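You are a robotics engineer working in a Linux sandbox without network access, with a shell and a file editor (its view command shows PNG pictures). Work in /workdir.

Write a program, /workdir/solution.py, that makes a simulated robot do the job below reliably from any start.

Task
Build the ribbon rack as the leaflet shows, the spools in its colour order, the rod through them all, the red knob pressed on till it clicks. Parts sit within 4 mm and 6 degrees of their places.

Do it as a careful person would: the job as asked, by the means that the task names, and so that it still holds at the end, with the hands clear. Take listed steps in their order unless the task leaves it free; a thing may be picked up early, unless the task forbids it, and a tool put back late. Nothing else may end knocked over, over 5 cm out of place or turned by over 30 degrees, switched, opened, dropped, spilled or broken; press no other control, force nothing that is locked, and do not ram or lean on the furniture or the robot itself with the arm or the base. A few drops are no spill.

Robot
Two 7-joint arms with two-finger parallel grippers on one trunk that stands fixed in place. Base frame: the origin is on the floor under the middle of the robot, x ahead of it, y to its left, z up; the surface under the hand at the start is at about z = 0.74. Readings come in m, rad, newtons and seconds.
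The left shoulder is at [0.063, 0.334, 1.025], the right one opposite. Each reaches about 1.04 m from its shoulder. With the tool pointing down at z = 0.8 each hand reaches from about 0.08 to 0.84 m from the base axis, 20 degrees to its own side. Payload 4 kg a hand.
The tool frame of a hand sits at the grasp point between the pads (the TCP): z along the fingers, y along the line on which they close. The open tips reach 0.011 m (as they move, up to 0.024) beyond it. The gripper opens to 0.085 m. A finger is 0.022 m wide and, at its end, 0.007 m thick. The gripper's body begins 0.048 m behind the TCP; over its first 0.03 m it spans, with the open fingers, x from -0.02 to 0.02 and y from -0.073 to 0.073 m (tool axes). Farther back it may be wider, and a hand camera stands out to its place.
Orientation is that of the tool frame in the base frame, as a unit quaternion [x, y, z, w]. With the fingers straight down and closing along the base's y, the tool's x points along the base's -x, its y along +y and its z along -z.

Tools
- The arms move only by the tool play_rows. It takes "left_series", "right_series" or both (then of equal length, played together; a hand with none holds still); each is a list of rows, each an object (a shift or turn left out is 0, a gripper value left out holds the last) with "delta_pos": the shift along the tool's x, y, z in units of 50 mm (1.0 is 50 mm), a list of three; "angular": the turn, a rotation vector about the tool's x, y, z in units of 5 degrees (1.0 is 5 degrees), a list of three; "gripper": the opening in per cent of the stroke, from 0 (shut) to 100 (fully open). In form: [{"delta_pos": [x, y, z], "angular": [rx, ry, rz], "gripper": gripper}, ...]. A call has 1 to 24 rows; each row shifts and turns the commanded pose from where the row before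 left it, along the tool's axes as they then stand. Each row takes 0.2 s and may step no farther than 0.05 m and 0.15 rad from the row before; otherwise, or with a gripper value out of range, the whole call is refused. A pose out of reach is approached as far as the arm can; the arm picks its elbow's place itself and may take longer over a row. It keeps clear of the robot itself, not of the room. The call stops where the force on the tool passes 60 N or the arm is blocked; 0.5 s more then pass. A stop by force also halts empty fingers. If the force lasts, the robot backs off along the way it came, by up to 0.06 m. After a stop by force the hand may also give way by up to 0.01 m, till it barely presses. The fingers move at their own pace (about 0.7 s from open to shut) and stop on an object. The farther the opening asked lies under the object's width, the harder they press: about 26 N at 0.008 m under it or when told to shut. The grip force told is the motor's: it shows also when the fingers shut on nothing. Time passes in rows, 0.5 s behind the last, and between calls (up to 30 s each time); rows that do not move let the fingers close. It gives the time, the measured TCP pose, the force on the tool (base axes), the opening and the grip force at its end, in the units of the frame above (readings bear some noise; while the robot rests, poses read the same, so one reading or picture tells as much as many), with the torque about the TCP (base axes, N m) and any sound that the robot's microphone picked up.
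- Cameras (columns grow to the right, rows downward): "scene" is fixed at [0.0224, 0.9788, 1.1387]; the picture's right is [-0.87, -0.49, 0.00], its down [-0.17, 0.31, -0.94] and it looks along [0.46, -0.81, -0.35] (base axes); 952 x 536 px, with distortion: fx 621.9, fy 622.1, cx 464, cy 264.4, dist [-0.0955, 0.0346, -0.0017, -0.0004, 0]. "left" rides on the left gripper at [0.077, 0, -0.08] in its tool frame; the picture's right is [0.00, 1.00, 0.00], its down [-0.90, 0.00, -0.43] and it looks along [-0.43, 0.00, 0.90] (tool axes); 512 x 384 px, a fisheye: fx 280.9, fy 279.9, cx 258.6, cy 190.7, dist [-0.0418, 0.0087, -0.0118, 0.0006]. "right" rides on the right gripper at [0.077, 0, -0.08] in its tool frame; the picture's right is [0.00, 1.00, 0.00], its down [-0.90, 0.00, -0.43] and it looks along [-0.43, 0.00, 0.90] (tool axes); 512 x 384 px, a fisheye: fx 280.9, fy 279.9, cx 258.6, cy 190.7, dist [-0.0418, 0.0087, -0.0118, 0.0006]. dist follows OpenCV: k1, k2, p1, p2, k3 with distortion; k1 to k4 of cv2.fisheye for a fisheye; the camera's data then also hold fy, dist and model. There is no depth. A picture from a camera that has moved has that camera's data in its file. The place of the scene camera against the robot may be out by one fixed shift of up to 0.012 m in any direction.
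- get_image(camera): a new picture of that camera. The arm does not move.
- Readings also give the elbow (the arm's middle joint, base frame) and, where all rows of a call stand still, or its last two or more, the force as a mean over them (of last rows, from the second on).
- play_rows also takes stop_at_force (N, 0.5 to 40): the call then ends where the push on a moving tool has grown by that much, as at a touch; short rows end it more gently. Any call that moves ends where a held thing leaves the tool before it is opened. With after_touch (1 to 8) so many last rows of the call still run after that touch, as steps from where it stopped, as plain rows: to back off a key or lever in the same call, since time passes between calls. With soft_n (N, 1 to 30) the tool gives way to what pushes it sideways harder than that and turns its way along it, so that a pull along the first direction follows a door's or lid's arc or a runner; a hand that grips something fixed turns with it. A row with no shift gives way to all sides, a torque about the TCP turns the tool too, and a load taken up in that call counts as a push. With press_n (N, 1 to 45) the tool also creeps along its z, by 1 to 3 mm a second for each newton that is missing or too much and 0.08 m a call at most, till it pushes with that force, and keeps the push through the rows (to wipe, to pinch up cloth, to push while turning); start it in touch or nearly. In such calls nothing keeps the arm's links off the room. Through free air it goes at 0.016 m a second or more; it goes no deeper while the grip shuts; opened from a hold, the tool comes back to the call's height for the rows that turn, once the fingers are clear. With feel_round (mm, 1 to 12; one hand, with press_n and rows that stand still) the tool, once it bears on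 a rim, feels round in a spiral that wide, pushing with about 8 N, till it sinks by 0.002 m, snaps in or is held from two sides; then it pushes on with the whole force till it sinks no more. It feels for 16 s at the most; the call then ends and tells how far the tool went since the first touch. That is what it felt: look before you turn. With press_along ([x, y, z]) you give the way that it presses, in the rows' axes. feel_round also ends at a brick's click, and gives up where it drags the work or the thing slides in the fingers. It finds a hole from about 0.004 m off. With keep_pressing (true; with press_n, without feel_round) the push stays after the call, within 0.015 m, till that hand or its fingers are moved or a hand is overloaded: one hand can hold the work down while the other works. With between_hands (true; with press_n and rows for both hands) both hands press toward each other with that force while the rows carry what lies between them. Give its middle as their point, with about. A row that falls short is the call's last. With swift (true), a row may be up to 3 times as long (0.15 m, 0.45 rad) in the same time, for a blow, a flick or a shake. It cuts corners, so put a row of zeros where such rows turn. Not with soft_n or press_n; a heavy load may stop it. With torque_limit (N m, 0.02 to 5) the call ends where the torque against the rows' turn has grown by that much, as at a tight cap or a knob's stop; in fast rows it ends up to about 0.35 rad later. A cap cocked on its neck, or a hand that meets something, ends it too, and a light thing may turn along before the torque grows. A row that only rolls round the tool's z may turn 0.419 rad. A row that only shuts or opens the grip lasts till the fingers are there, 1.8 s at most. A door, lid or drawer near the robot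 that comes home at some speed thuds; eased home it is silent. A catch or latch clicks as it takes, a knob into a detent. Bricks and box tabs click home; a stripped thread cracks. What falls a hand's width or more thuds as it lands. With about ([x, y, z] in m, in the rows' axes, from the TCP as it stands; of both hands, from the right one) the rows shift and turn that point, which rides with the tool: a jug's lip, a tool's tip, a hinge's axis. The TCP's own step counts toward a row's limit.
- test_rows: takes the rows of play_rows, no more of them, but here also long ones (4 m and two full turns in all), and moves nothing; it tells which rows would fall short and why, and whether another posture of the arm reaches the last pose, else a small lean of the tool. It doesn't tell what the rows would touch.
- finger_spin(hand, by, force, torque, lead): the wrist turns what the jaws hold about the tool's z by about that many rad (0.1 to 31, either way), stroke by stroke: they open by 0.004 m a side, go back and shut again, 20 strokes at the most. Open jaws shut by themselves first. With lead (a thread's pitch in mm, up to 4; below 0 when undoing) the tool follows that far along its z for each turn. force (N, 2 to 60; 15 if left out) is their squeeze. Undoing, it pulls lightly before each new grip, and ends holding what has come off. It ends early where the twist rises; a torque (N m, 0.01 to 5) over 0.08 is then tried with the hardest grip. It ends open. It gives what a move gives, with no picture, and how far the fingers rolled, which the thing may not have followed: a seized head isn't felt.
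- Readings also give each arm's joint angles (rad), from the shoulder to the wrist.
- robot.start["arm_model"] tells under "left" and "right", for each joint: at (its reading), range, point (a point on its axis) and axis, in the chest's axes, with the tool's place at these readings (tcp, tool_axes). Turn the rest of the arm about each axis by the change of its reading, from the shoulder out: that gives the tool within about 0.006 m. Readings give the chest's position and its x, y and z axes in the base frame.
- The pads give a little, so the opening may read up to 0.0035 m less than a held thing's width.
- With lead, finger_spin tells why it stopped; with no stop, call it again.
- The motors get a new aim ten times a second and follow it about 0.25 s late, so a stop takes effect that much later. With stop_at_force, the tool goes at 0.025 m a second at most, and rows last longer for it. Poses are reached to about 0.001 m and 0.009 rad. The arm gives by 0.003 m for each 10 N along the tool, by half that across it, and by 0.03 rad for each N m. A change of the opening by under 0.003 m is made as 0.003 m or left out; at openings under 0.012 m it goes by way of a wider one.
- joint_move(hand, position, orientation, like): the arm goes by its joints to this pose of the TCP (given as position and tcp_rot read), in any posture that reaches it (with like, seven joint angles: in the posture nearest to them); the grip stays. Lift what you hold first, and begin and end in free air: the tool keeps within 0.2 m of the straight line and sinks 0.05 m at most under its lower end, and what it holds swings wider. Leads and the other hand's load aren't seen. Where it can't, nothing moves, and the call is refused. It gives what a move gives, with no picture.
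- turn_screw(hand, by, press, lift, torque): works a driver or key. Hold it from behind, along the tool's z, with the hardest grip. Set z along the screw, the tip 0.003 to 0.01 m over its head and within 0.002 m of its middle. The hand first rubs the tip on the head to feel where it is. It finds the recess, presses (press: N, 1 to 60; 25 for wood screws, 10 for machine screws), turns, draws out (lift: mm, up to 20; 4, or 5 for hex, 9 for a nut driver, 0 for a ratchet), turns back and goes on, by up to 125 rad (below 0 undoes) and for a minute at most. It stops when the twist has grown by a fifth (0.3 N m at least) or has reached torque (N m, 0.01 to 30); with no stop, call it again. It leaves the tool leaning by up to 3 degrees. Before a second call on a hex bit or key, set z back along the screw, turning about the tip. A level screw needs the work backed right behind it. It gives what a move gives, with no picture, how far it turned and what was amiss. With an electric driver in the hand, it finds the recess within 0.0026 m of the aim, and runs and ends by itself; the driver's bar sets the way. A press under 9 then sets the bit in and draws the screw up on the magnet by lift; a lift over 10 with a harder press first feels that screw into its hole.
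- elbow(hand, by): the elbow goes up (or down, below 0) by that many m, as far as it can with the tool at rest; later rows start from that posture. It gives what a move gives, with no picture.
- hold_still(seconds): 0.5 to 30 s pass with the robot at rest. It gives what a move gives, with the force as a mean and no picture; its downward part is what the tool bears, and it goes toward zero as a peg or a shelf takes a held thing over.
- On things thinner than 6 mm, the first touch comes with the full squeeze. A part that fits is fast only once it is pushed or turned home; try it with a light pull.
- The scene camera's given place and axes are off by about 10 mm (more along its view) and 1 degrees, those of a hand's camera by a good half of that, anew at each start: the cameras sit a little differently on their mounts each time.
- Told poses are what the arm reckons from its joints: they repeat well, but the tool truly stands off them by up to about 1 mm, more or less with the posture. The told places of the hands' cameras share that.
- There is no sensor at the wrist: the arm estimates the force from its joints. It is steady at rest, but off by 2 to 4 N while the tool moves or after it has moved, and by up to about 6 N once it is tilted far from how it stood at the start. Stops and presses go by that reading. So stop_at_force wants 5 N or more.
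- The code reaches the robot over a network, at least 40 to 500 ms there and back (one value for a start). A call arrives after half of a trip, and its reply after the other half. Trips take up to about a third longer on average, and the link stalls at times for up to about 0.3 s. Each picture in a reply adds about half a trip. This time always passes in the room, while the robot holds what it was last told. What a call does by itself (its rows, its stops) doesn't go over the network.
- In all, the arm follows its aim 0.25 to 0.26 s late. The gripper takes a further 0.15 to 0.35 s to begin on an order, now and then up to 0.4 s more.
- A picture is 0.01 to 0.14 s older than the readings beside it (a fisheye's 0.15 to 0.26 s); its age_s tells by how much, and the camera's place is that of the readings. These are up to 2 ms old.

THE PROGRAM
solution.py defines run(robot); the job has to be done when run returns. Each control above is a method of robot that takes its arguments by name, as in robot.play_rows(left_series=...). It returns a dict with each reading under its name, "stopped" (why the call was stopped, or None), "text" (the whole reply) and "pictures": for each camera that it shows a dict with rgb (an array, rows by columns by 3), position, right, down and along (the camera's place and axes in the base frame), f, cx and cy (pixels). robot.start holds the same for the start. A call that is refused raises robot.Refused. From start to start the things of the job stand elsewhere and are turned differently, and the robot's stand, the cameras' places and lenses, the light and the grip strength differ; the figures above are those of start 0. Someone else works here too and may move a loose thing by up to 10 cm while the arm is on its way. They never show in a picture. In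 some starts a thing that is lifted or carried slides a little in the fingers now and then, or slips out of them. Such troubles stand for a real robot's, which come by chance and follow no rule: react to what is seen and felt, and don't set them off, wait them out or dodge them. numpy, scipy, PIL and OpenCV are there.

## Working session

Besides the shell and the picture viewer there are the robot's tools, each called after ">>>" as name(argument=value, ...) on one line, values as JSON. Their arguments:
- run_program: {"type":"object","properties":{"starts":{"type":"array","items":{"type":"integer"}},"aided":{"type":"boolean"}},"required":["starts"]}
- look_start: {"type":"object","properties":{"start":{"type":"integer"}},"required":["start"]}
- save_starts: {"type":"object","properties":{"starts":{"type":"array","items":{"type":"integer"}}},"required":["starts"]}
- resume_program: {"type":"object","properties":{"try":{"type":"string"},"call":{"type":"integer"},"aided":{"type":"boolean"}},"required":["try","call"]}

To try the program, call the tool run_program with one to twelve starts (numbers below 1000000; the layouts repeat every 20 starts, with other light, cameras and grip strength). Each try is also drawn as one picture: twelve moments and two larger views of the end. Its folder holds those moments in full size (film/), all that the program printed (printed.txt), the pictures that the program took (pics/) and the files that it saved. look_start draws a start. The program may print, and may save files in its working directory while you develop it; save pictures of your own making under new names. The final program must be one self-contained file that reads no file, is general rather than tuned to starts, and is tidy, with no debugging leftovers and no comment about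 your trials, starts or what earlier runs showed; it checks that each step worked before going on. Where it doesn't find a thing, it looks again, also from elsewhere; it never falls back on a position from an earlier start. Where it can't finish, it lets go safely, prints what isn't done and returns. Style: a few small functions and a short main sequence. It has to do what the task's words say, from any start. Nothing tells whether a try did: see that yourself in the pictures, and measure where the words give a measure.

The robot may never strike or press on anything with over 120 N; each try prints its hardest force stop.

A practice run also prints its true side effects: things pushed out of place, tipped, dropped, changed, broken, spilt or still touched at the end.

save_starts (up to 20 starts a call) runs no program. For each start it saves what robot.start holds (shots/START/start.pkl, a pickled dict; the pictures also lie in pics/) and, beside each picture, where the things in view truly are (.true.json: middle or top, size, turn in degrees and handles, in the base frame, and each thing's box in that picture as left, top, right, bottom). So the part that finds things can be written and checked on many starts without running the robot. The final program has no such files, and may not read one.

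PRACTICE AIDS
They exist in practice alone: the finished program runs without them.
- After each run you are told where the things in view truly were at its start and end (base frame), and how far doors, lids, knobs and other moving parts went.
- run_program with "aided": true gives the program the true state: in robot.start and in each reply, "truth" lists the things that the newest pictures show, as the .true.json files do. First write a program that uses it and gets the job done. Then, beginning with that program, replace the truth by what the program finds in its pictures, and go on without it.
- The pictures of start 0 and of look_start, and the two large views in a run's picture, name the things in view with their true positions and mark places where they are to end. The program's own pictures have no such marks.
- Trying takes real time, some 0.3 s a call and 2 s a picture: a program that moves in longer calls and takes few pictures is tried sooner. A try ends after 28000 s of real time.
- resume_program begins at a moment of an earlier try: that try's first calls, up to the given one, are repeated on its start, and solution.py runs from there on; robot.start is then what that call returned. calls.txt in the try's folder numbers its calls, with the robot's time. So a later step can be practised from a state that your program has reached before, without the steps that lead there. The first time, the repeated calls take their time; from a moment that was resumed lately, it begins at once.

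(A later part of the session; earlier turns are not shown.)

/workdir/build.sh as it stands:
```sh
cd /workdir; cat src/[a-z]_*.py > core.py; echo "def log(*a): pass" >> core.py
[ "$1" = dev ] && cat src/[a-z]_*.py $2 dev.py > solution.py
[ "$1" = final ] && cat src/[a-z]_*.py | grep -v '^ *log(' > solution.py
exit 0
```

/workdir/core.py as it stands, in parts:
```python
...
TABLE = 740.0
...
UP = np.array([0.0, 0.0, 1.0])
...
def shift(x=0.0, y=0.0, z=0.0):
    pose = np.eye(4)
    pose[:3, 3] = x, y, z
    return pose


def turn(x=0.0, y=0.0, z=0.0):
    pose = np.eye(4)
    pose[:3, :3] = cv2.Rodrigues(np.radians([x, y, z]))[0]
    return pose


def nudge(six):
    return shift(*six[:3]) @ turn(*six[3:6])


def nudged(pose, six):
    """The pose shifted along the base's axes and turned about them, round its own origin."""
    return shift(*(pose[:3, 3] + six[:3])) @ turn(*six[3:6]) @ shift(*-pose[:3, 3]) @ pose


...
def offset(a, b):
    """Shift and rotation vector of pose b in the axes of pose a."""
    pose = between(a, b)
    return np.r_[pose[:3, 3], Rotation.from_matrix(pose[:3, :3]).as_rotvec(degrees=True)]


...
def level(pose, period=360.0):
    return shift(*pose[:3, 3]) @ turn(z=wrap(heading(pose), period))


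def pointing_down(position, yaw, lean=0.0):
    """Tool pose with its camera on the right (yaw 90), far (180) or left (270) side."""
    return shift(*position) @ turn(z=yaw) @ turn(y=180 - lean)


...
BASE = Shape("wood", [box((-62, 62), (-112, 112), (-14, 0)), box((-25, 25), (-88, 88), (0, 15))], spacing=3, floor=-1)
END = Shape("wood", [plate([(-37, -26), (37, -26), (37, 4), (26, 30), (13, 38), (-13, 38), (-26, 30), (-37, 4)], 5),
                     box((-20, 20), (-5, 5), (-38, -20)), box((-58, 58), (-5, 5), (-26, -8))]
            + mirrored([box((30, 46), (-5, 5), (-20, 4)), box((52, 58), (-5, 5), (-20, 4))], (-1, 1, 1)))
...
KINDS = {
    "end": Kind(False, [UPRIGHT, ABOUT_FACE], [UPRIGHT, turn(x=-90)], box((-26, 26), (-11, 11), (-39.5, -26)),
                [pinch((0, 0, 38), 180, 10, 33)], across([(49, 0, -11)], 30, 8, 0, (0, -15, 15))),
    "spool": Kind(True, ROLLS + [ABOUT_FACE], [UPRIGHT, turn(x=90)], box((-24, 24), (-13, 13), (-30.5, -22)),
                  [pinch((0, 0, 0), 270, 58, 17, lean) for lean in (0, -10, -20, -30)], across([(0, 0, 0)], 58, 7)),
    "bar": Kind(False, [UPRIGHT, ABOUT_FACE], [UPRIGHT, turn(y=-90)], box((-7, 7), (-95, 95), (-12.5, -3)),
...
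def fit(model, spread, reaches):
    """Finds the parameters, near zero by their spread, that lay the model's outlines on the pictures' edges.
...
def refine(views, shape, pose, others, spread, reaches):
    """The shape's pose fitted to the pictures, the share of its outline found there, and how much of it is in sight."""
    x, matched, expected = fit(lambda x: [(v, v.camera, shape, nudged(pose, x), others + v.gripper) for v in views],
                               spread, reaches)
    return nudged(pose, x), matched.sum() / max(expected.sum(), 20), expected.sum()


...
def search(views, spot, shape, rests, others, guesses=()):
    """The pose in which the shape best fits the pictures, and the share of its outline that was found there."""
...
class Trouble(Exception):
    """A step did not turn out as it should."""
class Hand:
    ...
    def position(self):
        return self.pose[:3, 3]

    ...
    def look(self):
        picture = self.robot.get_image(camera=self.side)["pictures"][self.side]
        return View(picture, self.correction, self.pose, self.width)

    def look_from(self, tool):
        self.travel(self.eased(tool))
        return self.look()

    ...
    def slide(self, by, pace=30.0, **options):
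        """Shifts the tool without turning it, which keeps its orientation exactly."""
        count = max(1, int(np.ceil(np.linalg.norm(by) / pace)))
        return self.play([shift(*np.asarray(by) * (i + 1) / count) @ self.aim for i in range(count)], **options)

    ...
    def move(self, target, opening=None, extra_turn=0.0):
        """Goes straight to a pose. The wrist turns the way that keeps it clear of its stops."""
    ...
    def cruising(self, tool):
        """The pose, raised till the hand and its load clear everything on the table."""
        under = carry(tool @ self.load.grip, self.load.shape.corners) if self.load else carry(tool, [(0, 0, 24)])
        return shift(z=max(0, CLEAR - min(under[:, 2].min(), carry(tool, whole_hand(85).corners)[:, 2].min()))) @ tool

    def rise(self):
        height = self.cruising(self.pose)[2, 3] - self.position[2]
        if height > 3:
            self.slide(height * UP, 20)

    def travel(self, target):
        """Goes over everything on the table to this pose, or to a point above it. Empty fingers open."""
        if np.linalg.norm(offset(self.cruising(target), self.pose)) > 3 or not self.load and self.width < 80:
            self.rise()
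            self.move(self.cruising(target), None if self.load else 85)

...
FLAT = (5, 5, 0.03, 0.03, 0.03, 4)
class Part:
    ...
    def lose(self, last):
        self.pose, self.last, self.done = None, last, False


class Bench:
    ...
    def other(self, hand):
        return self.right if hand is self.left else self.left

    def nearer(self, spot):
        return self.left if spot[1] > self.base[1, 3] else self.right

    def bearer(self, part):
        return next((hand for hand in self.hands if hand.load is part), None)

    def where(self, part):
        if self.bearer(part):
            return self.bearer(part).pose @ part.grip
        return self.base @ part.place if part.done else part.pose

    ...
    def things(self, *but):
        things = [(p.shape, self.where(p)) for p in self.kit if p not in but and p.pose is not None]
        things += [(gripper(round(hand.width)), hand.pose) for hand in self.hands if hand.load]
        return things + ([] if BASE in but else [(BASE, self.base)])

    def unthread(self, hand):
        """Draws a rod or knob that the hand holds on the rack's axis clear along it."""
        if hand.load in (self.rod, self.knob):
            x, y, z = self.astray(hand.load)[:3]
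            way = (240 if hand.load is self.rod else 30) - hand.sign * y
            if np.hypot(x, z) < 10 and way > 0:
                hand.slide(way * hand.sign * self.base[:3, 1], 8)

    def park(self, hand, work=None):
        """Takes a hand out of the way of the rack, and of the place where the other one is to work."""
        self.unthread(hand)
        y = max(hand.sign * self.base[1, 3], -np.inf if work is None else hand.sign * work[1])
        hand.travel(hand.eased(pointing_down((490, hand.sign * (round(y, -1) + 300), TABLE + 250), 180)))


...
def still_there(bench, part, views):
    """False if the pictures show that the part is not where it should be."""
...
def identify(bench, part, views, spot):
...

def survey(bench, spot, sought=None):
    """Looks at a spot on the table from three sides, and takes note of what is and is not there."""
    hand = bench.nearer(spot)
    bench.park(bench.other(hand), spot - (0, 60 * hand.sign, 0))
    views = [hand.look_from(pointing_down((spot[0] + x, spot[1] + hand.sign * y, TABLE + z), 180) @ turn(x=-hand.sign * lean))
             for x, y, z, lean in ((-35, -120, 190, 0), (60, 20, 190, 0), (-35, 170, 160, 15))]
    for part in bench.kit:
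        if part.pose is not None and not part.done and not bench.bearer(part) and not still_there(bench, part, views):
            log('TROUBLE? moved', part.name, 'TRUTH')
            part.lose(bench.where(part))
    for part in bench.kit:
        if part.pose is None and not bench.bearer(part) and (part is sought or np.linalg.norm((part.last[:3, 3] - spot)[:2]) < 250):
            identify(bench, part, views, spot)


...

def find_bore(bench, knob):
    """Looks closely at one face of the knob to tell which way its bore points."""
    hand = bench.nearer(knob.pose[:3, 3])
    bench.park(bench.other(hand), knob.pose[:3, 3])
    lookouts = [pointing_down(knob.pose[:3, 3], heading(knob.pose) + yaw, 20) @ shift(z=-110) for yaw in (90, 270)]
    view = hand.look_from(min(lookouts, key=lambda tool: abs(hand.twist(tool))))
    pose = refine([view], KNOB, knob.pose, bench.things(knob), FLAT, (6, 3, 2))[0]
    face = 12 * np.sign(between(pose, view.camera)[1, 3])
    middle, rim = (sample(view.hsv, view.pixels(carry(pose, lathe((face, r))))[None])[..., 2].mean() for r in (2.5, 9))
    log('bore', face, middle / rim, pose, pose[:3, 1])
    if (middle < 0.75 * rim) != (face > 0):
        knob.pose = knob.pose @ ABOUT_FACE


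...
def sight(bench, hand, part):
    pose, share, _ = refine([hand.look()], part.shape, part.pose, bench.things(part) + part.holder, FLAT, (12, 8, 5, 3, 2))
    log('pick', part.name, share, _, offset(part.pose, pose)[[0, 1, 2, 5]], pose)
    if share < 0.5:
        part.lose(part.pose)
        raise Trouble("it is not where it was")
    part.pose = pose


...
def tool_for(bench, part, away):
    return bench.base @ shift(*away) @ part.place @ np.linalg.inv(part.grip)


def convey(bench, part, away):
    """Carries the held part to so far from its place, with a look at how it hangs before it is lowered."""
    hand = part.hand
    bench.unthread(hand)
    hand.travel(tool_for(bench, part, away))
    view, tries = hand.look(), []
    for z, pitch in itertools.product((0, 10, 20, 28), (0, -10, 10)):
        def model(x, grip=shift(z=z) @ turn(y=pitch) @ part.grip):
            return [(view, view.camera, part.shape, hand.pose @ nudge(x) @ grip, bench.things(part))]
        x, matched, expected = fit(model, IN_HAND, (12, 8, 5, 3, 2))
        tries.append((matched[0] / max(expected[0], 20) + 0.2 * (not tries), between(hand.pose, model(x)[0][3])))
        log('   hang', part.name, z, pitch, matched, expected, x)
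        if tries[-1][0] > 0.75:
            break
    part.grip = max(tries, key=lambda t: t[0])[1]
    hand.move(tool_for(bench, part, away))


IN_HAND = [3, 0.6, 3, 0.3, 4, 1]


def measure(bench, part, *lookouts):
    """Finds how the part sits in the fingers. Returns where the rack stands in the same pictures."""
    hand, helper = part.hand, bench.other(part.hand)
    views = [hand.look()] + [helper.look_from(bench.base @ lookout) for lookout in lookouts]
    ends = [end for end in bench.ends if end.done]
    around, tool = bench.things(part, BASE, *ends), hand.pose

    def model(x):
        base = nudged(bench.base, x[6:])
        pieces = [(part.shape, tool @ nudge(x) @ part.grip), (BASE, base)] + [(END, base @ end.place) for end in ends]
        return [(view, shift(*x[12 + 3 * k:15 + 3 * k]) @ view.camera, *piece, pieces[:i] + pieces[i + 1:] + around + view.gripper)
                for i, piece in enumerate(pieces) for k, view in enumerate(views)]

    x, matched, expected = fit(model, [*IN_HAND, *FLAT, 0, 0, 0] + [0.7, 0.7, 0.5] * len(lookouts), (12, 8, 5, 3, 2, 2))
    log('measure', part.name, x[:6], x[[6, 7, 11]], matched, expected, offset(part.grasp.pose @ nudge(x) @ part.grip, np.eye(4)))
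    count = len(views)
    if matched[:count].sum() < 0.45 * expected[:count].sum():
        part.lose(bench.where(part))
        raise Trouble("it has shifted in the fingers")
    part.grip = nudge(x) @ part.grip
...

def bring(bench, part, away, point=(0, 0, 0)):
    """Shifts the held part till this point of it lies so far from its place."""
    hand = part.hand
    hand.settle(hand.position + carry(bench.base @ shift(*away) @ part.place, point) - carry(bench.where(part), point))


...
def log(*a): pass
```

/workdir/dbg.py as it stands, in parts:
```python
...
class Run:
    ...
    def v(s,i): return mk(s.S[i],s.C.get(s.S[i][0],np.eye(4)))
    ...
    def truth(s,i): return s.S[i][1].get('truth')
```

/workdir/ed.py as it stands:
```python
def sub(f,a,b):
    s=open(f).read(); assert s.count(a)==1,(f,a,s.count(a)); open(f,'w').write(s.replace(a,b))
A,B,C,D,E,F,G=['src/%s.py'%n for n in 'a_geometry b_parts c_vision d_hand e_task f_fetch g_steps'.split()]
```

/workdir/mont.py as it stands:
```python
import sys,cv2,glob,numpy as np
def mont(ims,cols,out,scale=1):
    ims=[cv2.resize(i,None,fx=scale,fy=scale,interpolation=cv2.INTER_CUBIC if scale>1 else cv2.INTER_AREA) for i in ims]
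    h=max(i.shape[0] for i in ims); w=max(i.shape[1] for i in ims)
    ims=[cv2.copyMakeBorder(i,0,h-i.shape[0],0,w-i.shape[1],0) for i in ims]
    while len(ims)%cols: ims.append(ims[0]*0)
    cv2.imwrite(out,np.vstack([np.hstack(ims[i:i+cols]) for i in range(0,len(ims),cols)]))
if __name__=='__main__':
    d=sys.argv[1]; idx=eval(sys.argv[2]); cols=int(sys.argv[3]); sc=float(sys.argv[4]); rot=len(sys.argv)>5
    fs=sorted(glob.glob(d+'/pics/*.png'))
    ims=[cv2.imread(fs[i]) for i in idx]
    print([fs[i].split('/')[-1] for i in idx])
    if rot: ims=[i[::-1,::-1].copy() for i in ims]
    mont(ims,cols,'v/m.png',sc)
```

```bash
cd /workdir && cat > t20.py <<'EOF'
from dbg import *
import glob,re,sys
out=[]
for pre in sys.argv[1].split(','):
 for d in sorted(glob.glob('runs/%s*'%pre)):
    R=Run(d[5:]); tr={int(l.split()[0]):l for l in open(d+'/trace.txt')}
    L=open(d+'/log.txt').read().split('\n')
    for k,l in enumerate(L):
        if ' down ' in l and ' end ' in l:
            n=int(l.split()[0][1:]); p=int(l.split()[1][1:]); side=1 if 'left' in l else -1
            a=np.array(re.search(r'\[(.*?)\]',l).group(1).split(),float)
            m=[x for x in L[:k] if ' measure ' in x][-1]; g=np.array(re.findall(r'\[([-\d.e ]+)\]',m)[4].split(),float)
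            b=[x for x in L[:k] if ' base ' in x][-1]; bb=[float(x) for x in re.search(r'<([-\d.]+) ([-\d.]+) ([-\d.]+) h([-\d.]+)>',b).groups()]
            T=R.truth(p); tool=R.v(p).tool
            B=np.array([t for t in T if 'base' in t['name']][0]['centre'])*1000
            e=min((np.array(t['centre'])*1000 for t in T if t['name']=='rack end'),key=lambda c:np.linalg.norm(c-tool[:3,3]))
            pos=np.array(re.search(r'\[(.*?)\]',tr[n-1]).group(1).split(),float)
            Rz=turn(z=bb[3])[:3,:3]
            err=(e+pos-tool[:3,3]-B)@Rz-(0,96*side,0)
            tg=(e-(tool@np.linalg.inv(KINDS['end'].holds[0].pose))[:3,3])@Rz
            be=(np.array(bb[:3])-B)@Rz
            print(d[14:],'LR'[side<0],'BLOCK' if a[2]>7.5 else '     ','true err',err[:2],'believed',a[:2],'grip true',tg,'meas',-g[:3],'base err',be[:2])
            out.append(np.r_[side,err[:2]-a[:2],tg,-g[:3],be[:2]])
o=np.array(out)
for s in (1,-1): print(s,o[o[:,0]==s].mean(0)[1:],'\n  ',o[o[:,0]==s].std(0)[1:])
EOF
OMP_NUM_THREADS=1 python t20.py 016,017,018
```

```text
12 R BLOCK true err [-2.57  0.22] believed [ 0.04 -0.09] grip true [ 0.32 -0.3  -0.95] meas [ 1.03 -0.54  2.48] base err [-1.78 -0.3 ]
12 R       true err [-1.25 -0.66] believed [-0.44 -0.31] grip true [-0.85 -0.43 -3.61] meas [-0.79 -0.55  1.83] base err [-0.81 -0.57]
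12 L       true err [-1.23  0.64] believed [0.12 0.15] grip true [ 2.18 -0.19 -0.65] meas [ 3.22 -0.45  0.83] base err [-0.41  0.49]
3 R       true err [0.02 0.89] believed [-0.14 -0.28] grip true [ 0.35  0.31 -1.45] meas [-0.55  0.08  0.2 ] base err [-0.99  0.62]
3 L       true err [-1.36 -0.36] believed [0.46 0.54] grip true [ 0.36  0.11 -0.35] meas [0.7  0.58 0.89] base err [-0.9   0.02]
20 R       true err [-0.79  0.74] believed [0.68 0.03] grip true [ 0.21  0.91 -0.85] meas [ 0.8  -0.89  1.22] base err [-0.09 -0.92]
20 L       true err [-1.68  0.57] believed [ 0.67 -0.23] grip true [ 0.45  0.38 -0.55] meas [ 1.86 -1.67  2.24] base err [-0.17 -1.93]
21 R       true err [-0.92 -0.34] believed [ 0.72 -0.21] grip true [ 1.43 -0.14 -0.15] meas [ 1.59 -1.08 -0.05] base err [-0.48 -1.01]
21 L       true err [-1.59  0.39] believed [0.21 0.34] grip true [2.16 0.62 0.25] meas [ 3.43 -1.29  0.96] base err [-0.47 -1.41]
22 R       true err [-0.44  0.41] believed [-0.35 -0.07] grip true [ 0.99 -0.21 -2.65] meas [-0.13 -1.06 -0.11] base err [-0.93 -0.66]
22 L       true err [ 0.9  -0.42] believed [-0.07 -0.41] grip true [ 3.68  0.08 -2.85] meas [ 1.73 -0.36 -2.08] base err [-0.94 -0.75]
24 R       true err [ 0.34 -0.41] believed [-0.53 -0.07] grip true [ 0.52 -0.05  0.55] meas [ 0.68 -0.    1.7 ] base err [0.41 0.28]
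24 L       true err [ 0.39 -0.23] believed [-0.01 -0.2 ] grip true [1.36 0.34 0.25] meas [1.04 0.48 1.62] base err [-0.1  0. ]
25 R       true err [0.79 0.35] believed [ 0.46 -0.5 ] grip true [-0.12 -0.1  -0.35] meas [-0.53 -0.32 -0.03] base err [0.17 0.41]
25 L       true err [ 0.22 -0.01] believed [-0.38  0.47] grip true [0.65 0.66 0.35] meas [-0.54  0.45  0.95] base err [-1.09 -0.17]
26 R BLOCK true err [-2.48  1.25] believed [ 0.21 -0.15] grip true [2.99 0.28 0.15] meas [ 3.19 -0.36  1.63] base err [-2.11  0.59]
26 L       true err [-1.81 -0.01] believed [-0.03 -0.58] grip true [3.45 0.41 0.05] meas [ 2.74 -0.23  1.82] base err [-2.47 -0.39]
27 R BLOCK true err [2.94 1.07] believed [0.02 0.21] grip true [-1.3  -0.84 -0.25] meas [-1.93  0.59 -2.09] base err [1.7  1.52]
27 L       true err [ 1.2  -0.28] believed [0.48 0.29] grip true [-0.61 -0.85  0.45] meas [-0.75 -0.25  0.42] base err [1.12 0.45]
28 R       true err [-1.72  0.5 ] believed [ 0.32 -0.46] grip true [ 0.89  0.44 -1.35] meas [ 1.14 -0.25  0.45] base err [-1.    0.04]
28 L       true err [-0.88  0.66] believed [ 0.18 -0.35] grip true [2.04 0.28 0.35] meas [ 2.02 -0.55  3.  ] base err [-1.31  0.11]
29 R BLOCK true err [-0.77  0.67] believed [-0.37  0.63] grip true [ 2.2   0.42 -0.95] meas [ 2.93 -0.89  0.73] base err [-0.07 -0.31]
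29 L       true err [-0.04  0.03] believed [ 0.35 -0.05] grip true [ 1.56 -0.44  0.15] meas [ 1.89 -1.22  1.1 ] base err [ 0.18 -0.68]
30 R BLOCK true err [-2.15  0.78] believed [-0.2  -0.31] grip true [ 1.09 -0.1   0.25] meas [ 2.11 -0.73  2.77] base err [-0.95  0.48]
30 L       true err [-0.28  0.09] believed [0.43 0.  ] grip true [-0.12 -0.37 -0.65] meas [-0.41 -0.69  0.48] base err [-0.51 -0.44]
1 [-0.71  0.09  1.43  0.09 -0.27  1.41 -0.43  1.02 -0.59 -0.39] 
   [1.11 0.54 1.29 0.44 0.87 1.37 0.69 1.18 0.84 0.69]
-1 [-0.72  0.54  0.67  0.02 -0.89  0.73 -0.46  0.83 -0.53  0.01] 
   [1.53 0.57 1.11 0.43 1.13 1.45 0.47 1.26 0.95 0.7 ]
```

```bash
cd /workdir && for s in 26 27 30; do grep -a -e calib -e ' base ' -e ' pick ' -e gripped -e 'stored' runs/018_start$s/log.txt | head -19 | grep -v -e 'guide' -e 'spool rod'| cut -c1-190; echo; done
```

```text
#14 p5 calib right [-4.04 6.51 -3.62 0.47 0.37 0.32] [189 229 214 173 210 139] [0 1 0 0 0 0] <546.1 76.7 754.0 h-8.58>{ribbon ra [546, 75, 754] y-99.0 t0}
#27 p11 calib left [-1.11 1.82 -2.29 -0.11 0.62 -0.05] [164 157 220 176 211 137] [1 0 0 0 0 0] <544.6 75.9 754.0 h-8.60>{ribbon ra [546, 75, 754] y-99.0 t0}
#30 p12 base 1.00 230 [0.41 -0.63 -0.02] <544.9 75.2 754.0 h-8.61>{ribbon ra [546, 75, 754] y-99.0 t0}
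#36 p15    stored? 0.71 <569.6 321.0 784.0 h-178.25>{rack end [571, 321, 784] y-88.0 t0}
#36 p15    stored? 0.53 <565.2 421.3 784.0 h2.35>{rack end [567, 421, 784] y-88.0 t0}
#38 p16 pick right end 0.97 153 [0.58 0.75 -0 0.14] <570.1 321.8 784.0 h1.89>{rack end [571, 321, 784] y-88.0 t0}
#40 p17 pick right end 0.96 142 [-3.2 -1.01 -0 -0.04] <567.0 320.7 784.0 h1.85>{rack end [571, 321, 784] y-88.0 t0}
#46 p17 gripped left 10.10 [0.44 -0.43 -0.05 0.12 -0.34 -0.21]
#57 p21 base 0.97 211 [-0.85 -0.66 0.13] <544.0 75.9 754.0 h-8.65>{ribbon ra [546, 75, 754] y-99.0 t0}
#70 p22 base 1.00 176 [-1.44 -2.99 -0.28] <542.1 73.2 754.0 h-8.93>{ribbon ra [544, 73, 754] y-99.0 t0}
#72 p23 base 1.00 179 [0.14 -0.16 -0.07] <542.2 73.0 754.0 h-9.00>{ribbon ra [544, 73, 754] y-99.0 t0}
#74 p24 pick left end 0.98 168 [1.17 -0.36 -0 -0.53] <566.4 421.0 784.0 h1.82>{rack end [567, 421, 784] y-88.0 t0}
#76 p25 pick left end 0.96 142 [-1.26 -0.27 -0 0.03] <565.1 420.7 784.0 h1.85>{rack end [567, 421, 784] y-88.0 t0}
#82 p25 gripped left 10.10 [-0.82 0.29 0.25 0 -0.34 0.02]
#93 p29 base 1.00 167 [-0.57 -0.47 -0.02] <541.5 73.0 754.0 h-8.98>{ribbon ra [544, 73, 754] y-99.0 t0}
#101 p30 base 1.00 172 [0.22 0.17 0.4] <541.7 73.2 754.0 h-8.58>{ribbon ra [543, 73, 754] y-99.0 t0}

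#14 p5 calib right [-4.12 -6.99 8.65 0.07 0.17 -0.19] [188 156 230 139 230 169] [1 0 0 41 0 0] <546.0 59.7 754.0 h19.42>{ribbon ra [545, 60, 754] y-71.0 t0}
#26 p11 calib left [6.26 -2.14 -15.77 -0.17 0.21 -0.3] [93 230 230 187 158 170] [0 0 0 0 0 0] <545.6 61.2 754.0 h19.38>{ribbon ra [545, 60, 754] y-71.0 t0}
#30 p12 base 1.00 230 [0.84 -0.1 0.15] <546.5 61.4 754.0 h19.53>{ribbon ra [545, 60, 754] y-71.0 t0}
#36 p15    stored? 0.77 <581.9 340.5 784.0 h2.74>{rack end [581, 338, 784] y-87.0 t0}
#36 p15    stored? 0.71 <576.9 439.2 784.0 h2.51>{rack end [576, 438, 784] y-87.0 t0}
#38 p16 pick right end 0.97 268 [0.19 -1.82 -0 -0.12] <582.1 338.6 784.0 h2.62>{rack end [581, 338, 784] y-87.0 t0}
#40 p17 pick right end 0.96 140 [-0.55 0.87 0 -0.02] <581.6 339.5 784.0 h2.60>{rack end [581, 338, 784] y-87.0 t0}
#46 p17 gripped left 9.90 [-0.15 -0.02 -0.15 0.12 -0.23 -0.03]
#57 p21 base 1.00 141 [0.35 1.64 -0.16] <546.1 62.0 754.0 h19.33>{ribbon ra [545, 60, 754] y-71.0 t0}
#76 p22 base 1.00 178 [-0.32 -3.61 0.32] <547.0 58.5 754.0 h19.65>{ribbon ra [546, 57, 754] y-71.0 t0}
#78 p23 base 1.00 178 [-0.18 -0.11 -0.11] <546.9 58.4 754.0 h19.54>{ribbon ra [546, 57, 754] y-71.0 t0}
#80 p24 pick left end 0.94 193 [0.45 1.4 -0 0.37] <577.2 440.6 784.0 h2.89>{rack end [576, 438, 784] y-87.0 t0}
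#82 p25 pick left end 0.99 298 [-0.96 -1.54 -0 -0.06] <576.4 439.0 784.0 h2.83>{rack end [576, 438, 784] y-87.0 t0}
#86 p25 gripped left 9.90 [0 0.71 0.45 -0.35 0.22 0.08]
#97 p29 base 0.99 162 [0.31 -0.01 0.1] <546.9 57.8 754.0 h19.55>{ribbon ra [546, 57, 754] y-71.0 t0}
#114 p30 base 1.00 174 [0.9 0.31 -0.22] <547.7 58.4 754.0 h19.32>{ribbon ra [547, 57, 754] y-71.0 t0}

#14 p5 calib right [2.59 2.79 2.3 0.08 -0.21 0.04] [115 230 220 172 214 135] [0 0 1 0 0 11] <421.0 111.2 754.0 h-14.55>{ribbon ra [421, 110, 754] y-105.0 t0}
#27 p11 calib left [0.22 -2.94 5.22 0.39 -0.06 0.26] [189 156 223 176 222 154] [0 0 0 0 0 0] <420.7 110.3 754.0 h-14.59>{ribbon ra [421, 110, 754] y-105.0 t0}
#31 p12 base 1.00 230 [0.32 -1.11 0.19] <420.7 109.1 754.0 h-14.40>{ribbon ra [421, 110, 754] y-105.0 t0}
#37 p15    stored? 0.64 <466.7 452.9 784.0 h-0.84>{rack end [468, 452, 784] y-91.0 t0}
#37 p15    stored? 0.75 <465.7 352.9 784.0 h178.76>{rack end [466, 352, 784] y-91.0 t0}
#39 p16 pick right end 0.97 147 [1.44 -0.05 -0 -0.25] <468.1 452.9 784.0 h-1.09>{rack end [468, 452, 784] y-91.0 t0}
#41 p17 pick right end 0.96 138 [-1.43 -0.62 -0 0.01] <466.6 452.3 784.0 h-1.08>{rack end [468, 452, 784] y-91.0 t0}
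#44 p17 gripped left 10.10 [-0.35 -0.03 0.65 0.11 -0.12 0.18]
#55 p21 base 1.00 209 [-1.09 -0.75 -0.06] <420.2 110.7 754.0 h-14.61>{ribbon ra [421, 110, 754] y-105.0 t0}
#66 p22 base 1.00 178 [-1.03 -1.03 0.32] <418.9 109.9 754.0 h-14.29>{ribbon ra [419, 109, 754] y-104.0 t0}
#67 p23 base 1.00 178 [-0.19 -1.19 -0.02] <418.4 108.8 754.0 h-14.31>{ribbon ra [419, 109, 754] y-104.0 t0}
#69 p24 pick left end 0.97 148 [-0.63 -0.63 -0 0.25] <465.0 352.3 784.0 h-0.99>{rack end [466, 352, 784] y-91.0 t0}
#71 p25 pick left end 0.96 138 [0.51 0.02 -0 -0.09] <465.6 352.3 784.0 h-1.08>{rack end [466, 352, 784] y-91.0 t0}
#74 p25 gripped left 10.10 [0.75 0.18 -0.25 -0 -0.23 0.06]
#85 p29 base 1.00 166 [0.15 -0.09 0.07] <418.4 108.7 754.0 h-14.26>{ribbon ra [419, 109, 754] y-104.0 t0}
#96 p30 base 0.99 173 [0.02 0.76 -0.05] <418.6 109.5 754.0 h-14.30>{ribbon ra [419, 109, 754] y-104.0 t0}
```

```bash
cd /workdir && python - <<'EOF'
from ed import *
s=open(G).read()
a=s.index("def convey("); b=s.index("def bring(")
s=s[:a]+'''def convey(bench, part, away):
    """Carries the held part to so far from its place."""
    bench.unthread(part.hand)
    part.hand.travel(tool_for(bench, part, away))
    part.hand.move(tool_for(bench, part, away))


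def measure(bench, part, *lookouts):
    """Finds how the part sits in the fingers. Returns where the rack stands in the same pictures."""
    hand, helper = part.hand, bench.other(part.hand)
    views = [helper.look_from(bench.base @ lookout) for lookout in lookouts] + [hand.look()]
    ends = [end for end in bench.ends if end.done]
    around, tool, count, fits = bench.things(part, BASE, *ends), hand.pose, len(views), []
    spread = [3, 0.6, 3, 0.3, 4, 1, *FLAT] + [0.7, 0.7, 0.5] * len(lookouts) + [0, 0, 0]

    def model(grip, x):
        base = nudged(bench.base, x[6:])
        pieces = [(part.shape, tool @ nudge(x) @ grip), (BASE, base)] + [(END, base @ end.place) for end in ends]
        return [(view, shift(*x[12 + 3 * k:15 + 3 * k]) @ view.camera, *piece, pieces[:i] + pieces[i + 1:] + around + view.gripper)
                for i, piece in enumerate(pieces) for k, view in enumerate(views)]

    for slid, swung in itertools.product((0, 10, 20, 28), (0, -10, 10)):
        grip = shift(z=slid) @ turn(y=swung) @ part.grip
        x, matched, expected = fit(functools.partial(model, grip), spread, (12, 8, 5, 3, 2, 2))
        share = matched[:count].sum() / max(expected[:count].sum(), 20) - 0.1 * bool(fits)
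        fits.append((share, nudge(x) @ grip, x[6:12], matched[count:].sum() > 0.5 * expected[count:].sum() - 20))
        log('measure' if len(fits) == 1 else '   hang', part.name, x[:6], x[[6, 7, 11]], matched, expected, offset(part.grasp.pose @ fits[-1][1], np.eye(4)))
        if share > 0.65:
            break
    share, grip, moved, base_seen = max(fits, key=lambda found: found[0])
    if share < 0.45:
        part.lose(bench.where(part))
        raise Trouble("it has shifted in the fingers")
    part.grip = grip
    if not base_seen or np.linalg.norm(moved[:3]) > 5:
        raise Trouble("the base is not where it was")
    return level(nudged(bench.base, moved))


'''+s[b:]
open(G,'w').write(s)
sub(F,'''    pose, share, _ = refine([hand.look()], part.shape, part.pose, bench.things(part) + part.holder, FLAT, (12, 8, 5, 3, 2))
    log('pick', part.name, share, _, offset(part.pose, pose)[[0, 1, 2, 5]], pose)
    if share < 0.5:
''','''    """Corrects the part's pose by one more picture, unless that shows too little of it."""
    pose, share, in_sight = refine([hand.look()], part.shape, part.pose, bench.things(part) + part.holder, FLAT, (12, 8, 5, 3, 2))
    log('pick', part.name, share, in_sight, offset(part.pose, pose)[[0, 1, 2, 5]], pose)
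    if in_sight < 50:
        return
    if share < 0.5:
''')
s=open(E).read()
a=s.index("def survey("); b=s.index("def find_bore(")
s=s[:a]+'''def near(pose, spot):
    return np.linalg.norm(pose[:2, 3] - spot[:2]) < 180


def survey(bench, spot, sought):
    """Looks at a spot on the table from three sides, and takes note of what is and is not there."""
    hand = bench.nearer(spot)
    bench.park(bench.other(hand), spot - (0, 60 * hand.sign, 0))
    views = [hand.look_from(pointing_down((spot[0] + x, spot[1] + hand.sign * y, TABLE + z), 180) @ turn(x=-hand.sign * lean))
             for x, y, z, lean in ((-35, -120, 190, 0), (60, 20, 190, 0), (-35, 170, 160, 15))]
    loose = [part for part in bench.kit if not part.done and not bench.bearer(part)]
    for part in loose:
        if part.pose is not None and near(part.pose, spot) and not still_there(bench, part, views):
            log('TROUBLE? moved', part.name, 'TRUTH')
            part.lose(part.pose)
    for part in loose:
        if part.pose is None and (part is sought or near(part.last, spot)):
            identify(bench, part, views, spot)


def find(bench, part):
    """Looks for the part where it was last, then farther and farther off."""
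    last = part.last[:3, 3]
    spots = [bench.base[:3, 3] + (x, y, 0) for x in (-110, 50) for y in (-420, -210, 0, 210, 420)]
    for spot in sorted([last] + spots, key=lambda spot: np.linalg.norm(spot - last)):
        survey(bench, spot, part)
        if part.pose is not None and not near(part.pose, spot):
            part.lose(part.pose)
            survey(bench, part.last[:3, 3], part)
        if part.pose is not None:
            return
    raise Trouble("it is nowhere to be seen")


'''+s[b:]
open(E,'w').write(s)
EOF
cat runs/01[78]*/log.txt | grep -a ' pick ' | awk '{k=($4=="rod"||$4=="knob")?$4:$5; i=($4=="rod"||$4=="knob")?5:6; s=$i; n=$(i+1); if(!(k in mn)||n<mn[k])mn[k]=n; if(!(k in ms)||s<ms[k])ms[k]=s; c[k]++} END{for(k in c)print k,c[k],mn[k],ms[k]}'
grep -a -B12 'moved far bar' runs/018_start21/log.txt | grep -a check | cut -c1-140;  grep -a -B4 'unseated' runs/018_start28/log.txt | cut -c1-140; grep -a -A30 'unseated' runs/018_start28/log.txt | grep -a -v -e cand -e check| cut -c1-140 | head -4; cat collect.py 2>/dev/null | head -40
```

```text
end 46 66 0.81
rod 20 117 0.98
spool 136 23 0.17
knob 20 44 0.80
bar 40 171 0.73
#124 p37    check right end 1 0.95 21 0.85 0.57 [0.05 0.17 -0.16 0.66 -0.14 -0.23]
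#124 p37    check left end 1 0.90 105 0.87 2.37 [-0.17 -0.36 0.33 0.13 1.58 1.14]
#130 p40    check orange spool 3 0.75 291 0.81 2.26 [-1.21 0.59 1.75 -0.2 -0.52 -0.12]
#130 p40    check yellow spool 3 0.88 173 0.89 1.00 [-0.66 0.4 0.38 0.6 1.67 -1.04]
#130 p40    check green spool 3 0.92 229 0.90 1.85 [1.64 0.05 -0.62 1.53 0.46 -0.2]
#130 p40    check blue spool 3 0.91 159 0.89 2.06 [1.21 0.88 1.37 -0.17 0.14 0.1]
#130 p40    check purple spool 3 0.87 147 0.86 2.36 [1.28 1.82 0.36 -0.89 0.1 -1.04]
#130 p40    check far bar 3 0.59 172 0.79 11.39 [2.39 1.25 -11.05 6.51 1.39 2.19]
#317 p83 TROUBLE? doubt ['orange spool']
#319 p84    check orange spool 2 0.42 236 0.78 7.66 [-1.79 -1.32 -6.92 1.96 0.25 -0.4]
#319 p84 TROUBLE? doubt ['orange spool']
#321 p85    check orange spool 3 0.66 355 0.81 7.84 [-1.97 -1.57 -7.12 1.4 -0.4 -0.42]
#321 p85 TROUBLE? unseated orange spool |
#321 p85 TROUBLE? unseated orange spool |
#324 p86 base 0.98 176 [1.22 -0.01 -0.17] <436.7 71.0 754.0 h-3.72>{ribbon ra [436, 70, 754] y-94.0 t0}
#324 p86 TROUBLE? doubt ['purple spool']
#333 p90 identify orange spool 0.76 <437.4 114.9 784.2 h176.73>{orange ri [438, 114, 783] y-4.0 t90} [-0.06 -1 0.02]


def run(robot):
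    bench = Bench(robot)
    rng = np.random.default_rng(int(robot.start['pictures']['left']['f'] * 1000))
    for hand in (bench.right, bench.left):
        hand.unwind((490, 80 + 290 * hand.sign, TABLE + 320))
    for hand in (bench.right, bench.left):
        for _ in range(3):
            try:
                calibrate(bench, hand); break
            except Trouble: pass
    for hand in bench.hands:
        spot = bench.base[:3, 3] + (-35, 300 * hand.sign, 0)
        look_round(bench, spot); log('ROUND', 'stored', hand.side, spot)
    T = {}
    for s in _S['shots'][-6:]:
        for t in s[1]['truth']: T[(t['name'], tuple(t['centre']))] = t
    T = list(T.values())
    yaw = {h: wrap([t for t in T if n in t['name']][0]['yaw'], 90) for h, n in ((bench.left, 'parts board'), (bench.right, 'spool board'))}
    for part in bench.parts:
        w = part.name.split()
        key = {'end': 'rack end', 'bar': 'guide bar', 'rod': 'spool rod', 'knob': 'knob', 'spool': w[0]}[w[-1]]
        c = sorted([t for t in T if key in t['name']], key=lambda t: t['centre'][1] if w[-1] == 'end' else -t['centre'][0])
        t = c[w[0] in ('left', 'near')]
        part.pose = shift(*np.array(t['centre']) * 1000) @ turn(z=yaw[part.hand])
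        log('STORED', part.name, part.pose)
    for part in bench.parts:
        hand = part.hand
        try:
            g = part.grasp = part.kind.holds[1 if part.shape in SPOOLS.values() else 0]
            bench.park(bench.other(hand))
            hand.travel(part.pose @ g.pose)
            hand.move(shift(z=40) @ part.pose @ g.pose, g.width + 16)
            if hand.feel((part.pose @ g.pose)[:3, 3] - hand.position): raise Trouble('blocked')
            hand.grip(0)
            if abs(hand.width - g.width) > 2:
                hand.grip(g.width + 10); raise Trouble('missed')
            hand.load, part.grip = part, np.linalg.inv(g.pose)
            away = (0, 250, 0) if part is bench.rod else (0, -32, 0) if part is bench.knob else (0, 0, 0)
```

```bash
cd /workdir && cat > drops.py <<'EOF'


_convey, _D = convey, {}
def convey(bench, part, away):
    hand = part.hand
    if not _D:
        rng = np.random.default_rng(int(hand.robot.start['pictures']['left']['f'] * 1000))
        P = {'end': .5, 'spool': .12, 'bar': .5, 'rod': .6, 'knob': .7}
        _D.update({p.name: rng.uniform(-0.15, 1) if rng.random() < P[p.name.split()[-1]] else None for p in bench.parts})
    u, _D[part.name] = _D[part.name], None
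    if u is not None:
        if u < 0:
            hand.slide((hand.cruising(hand.pose)[2, 3] - hand.position[2]) * (1 + u / 0.2) * UP)
        else:
            hand.rise()
            hand.slide(u * (hand.cruising(tool_for(bench, part, away))[:3, 3] - hand.position))
        part.lose(hand.pose @ part.grip)
        hand.grip(part.grasp.width + 6)
        hand.look()
        raise Trouble('FORCED DROP %.2f' % u)
    _convey(bench, part, away)
EOF
sh build.sh dev drops.py; python -c "import solution"
```

```text
(no output)
```

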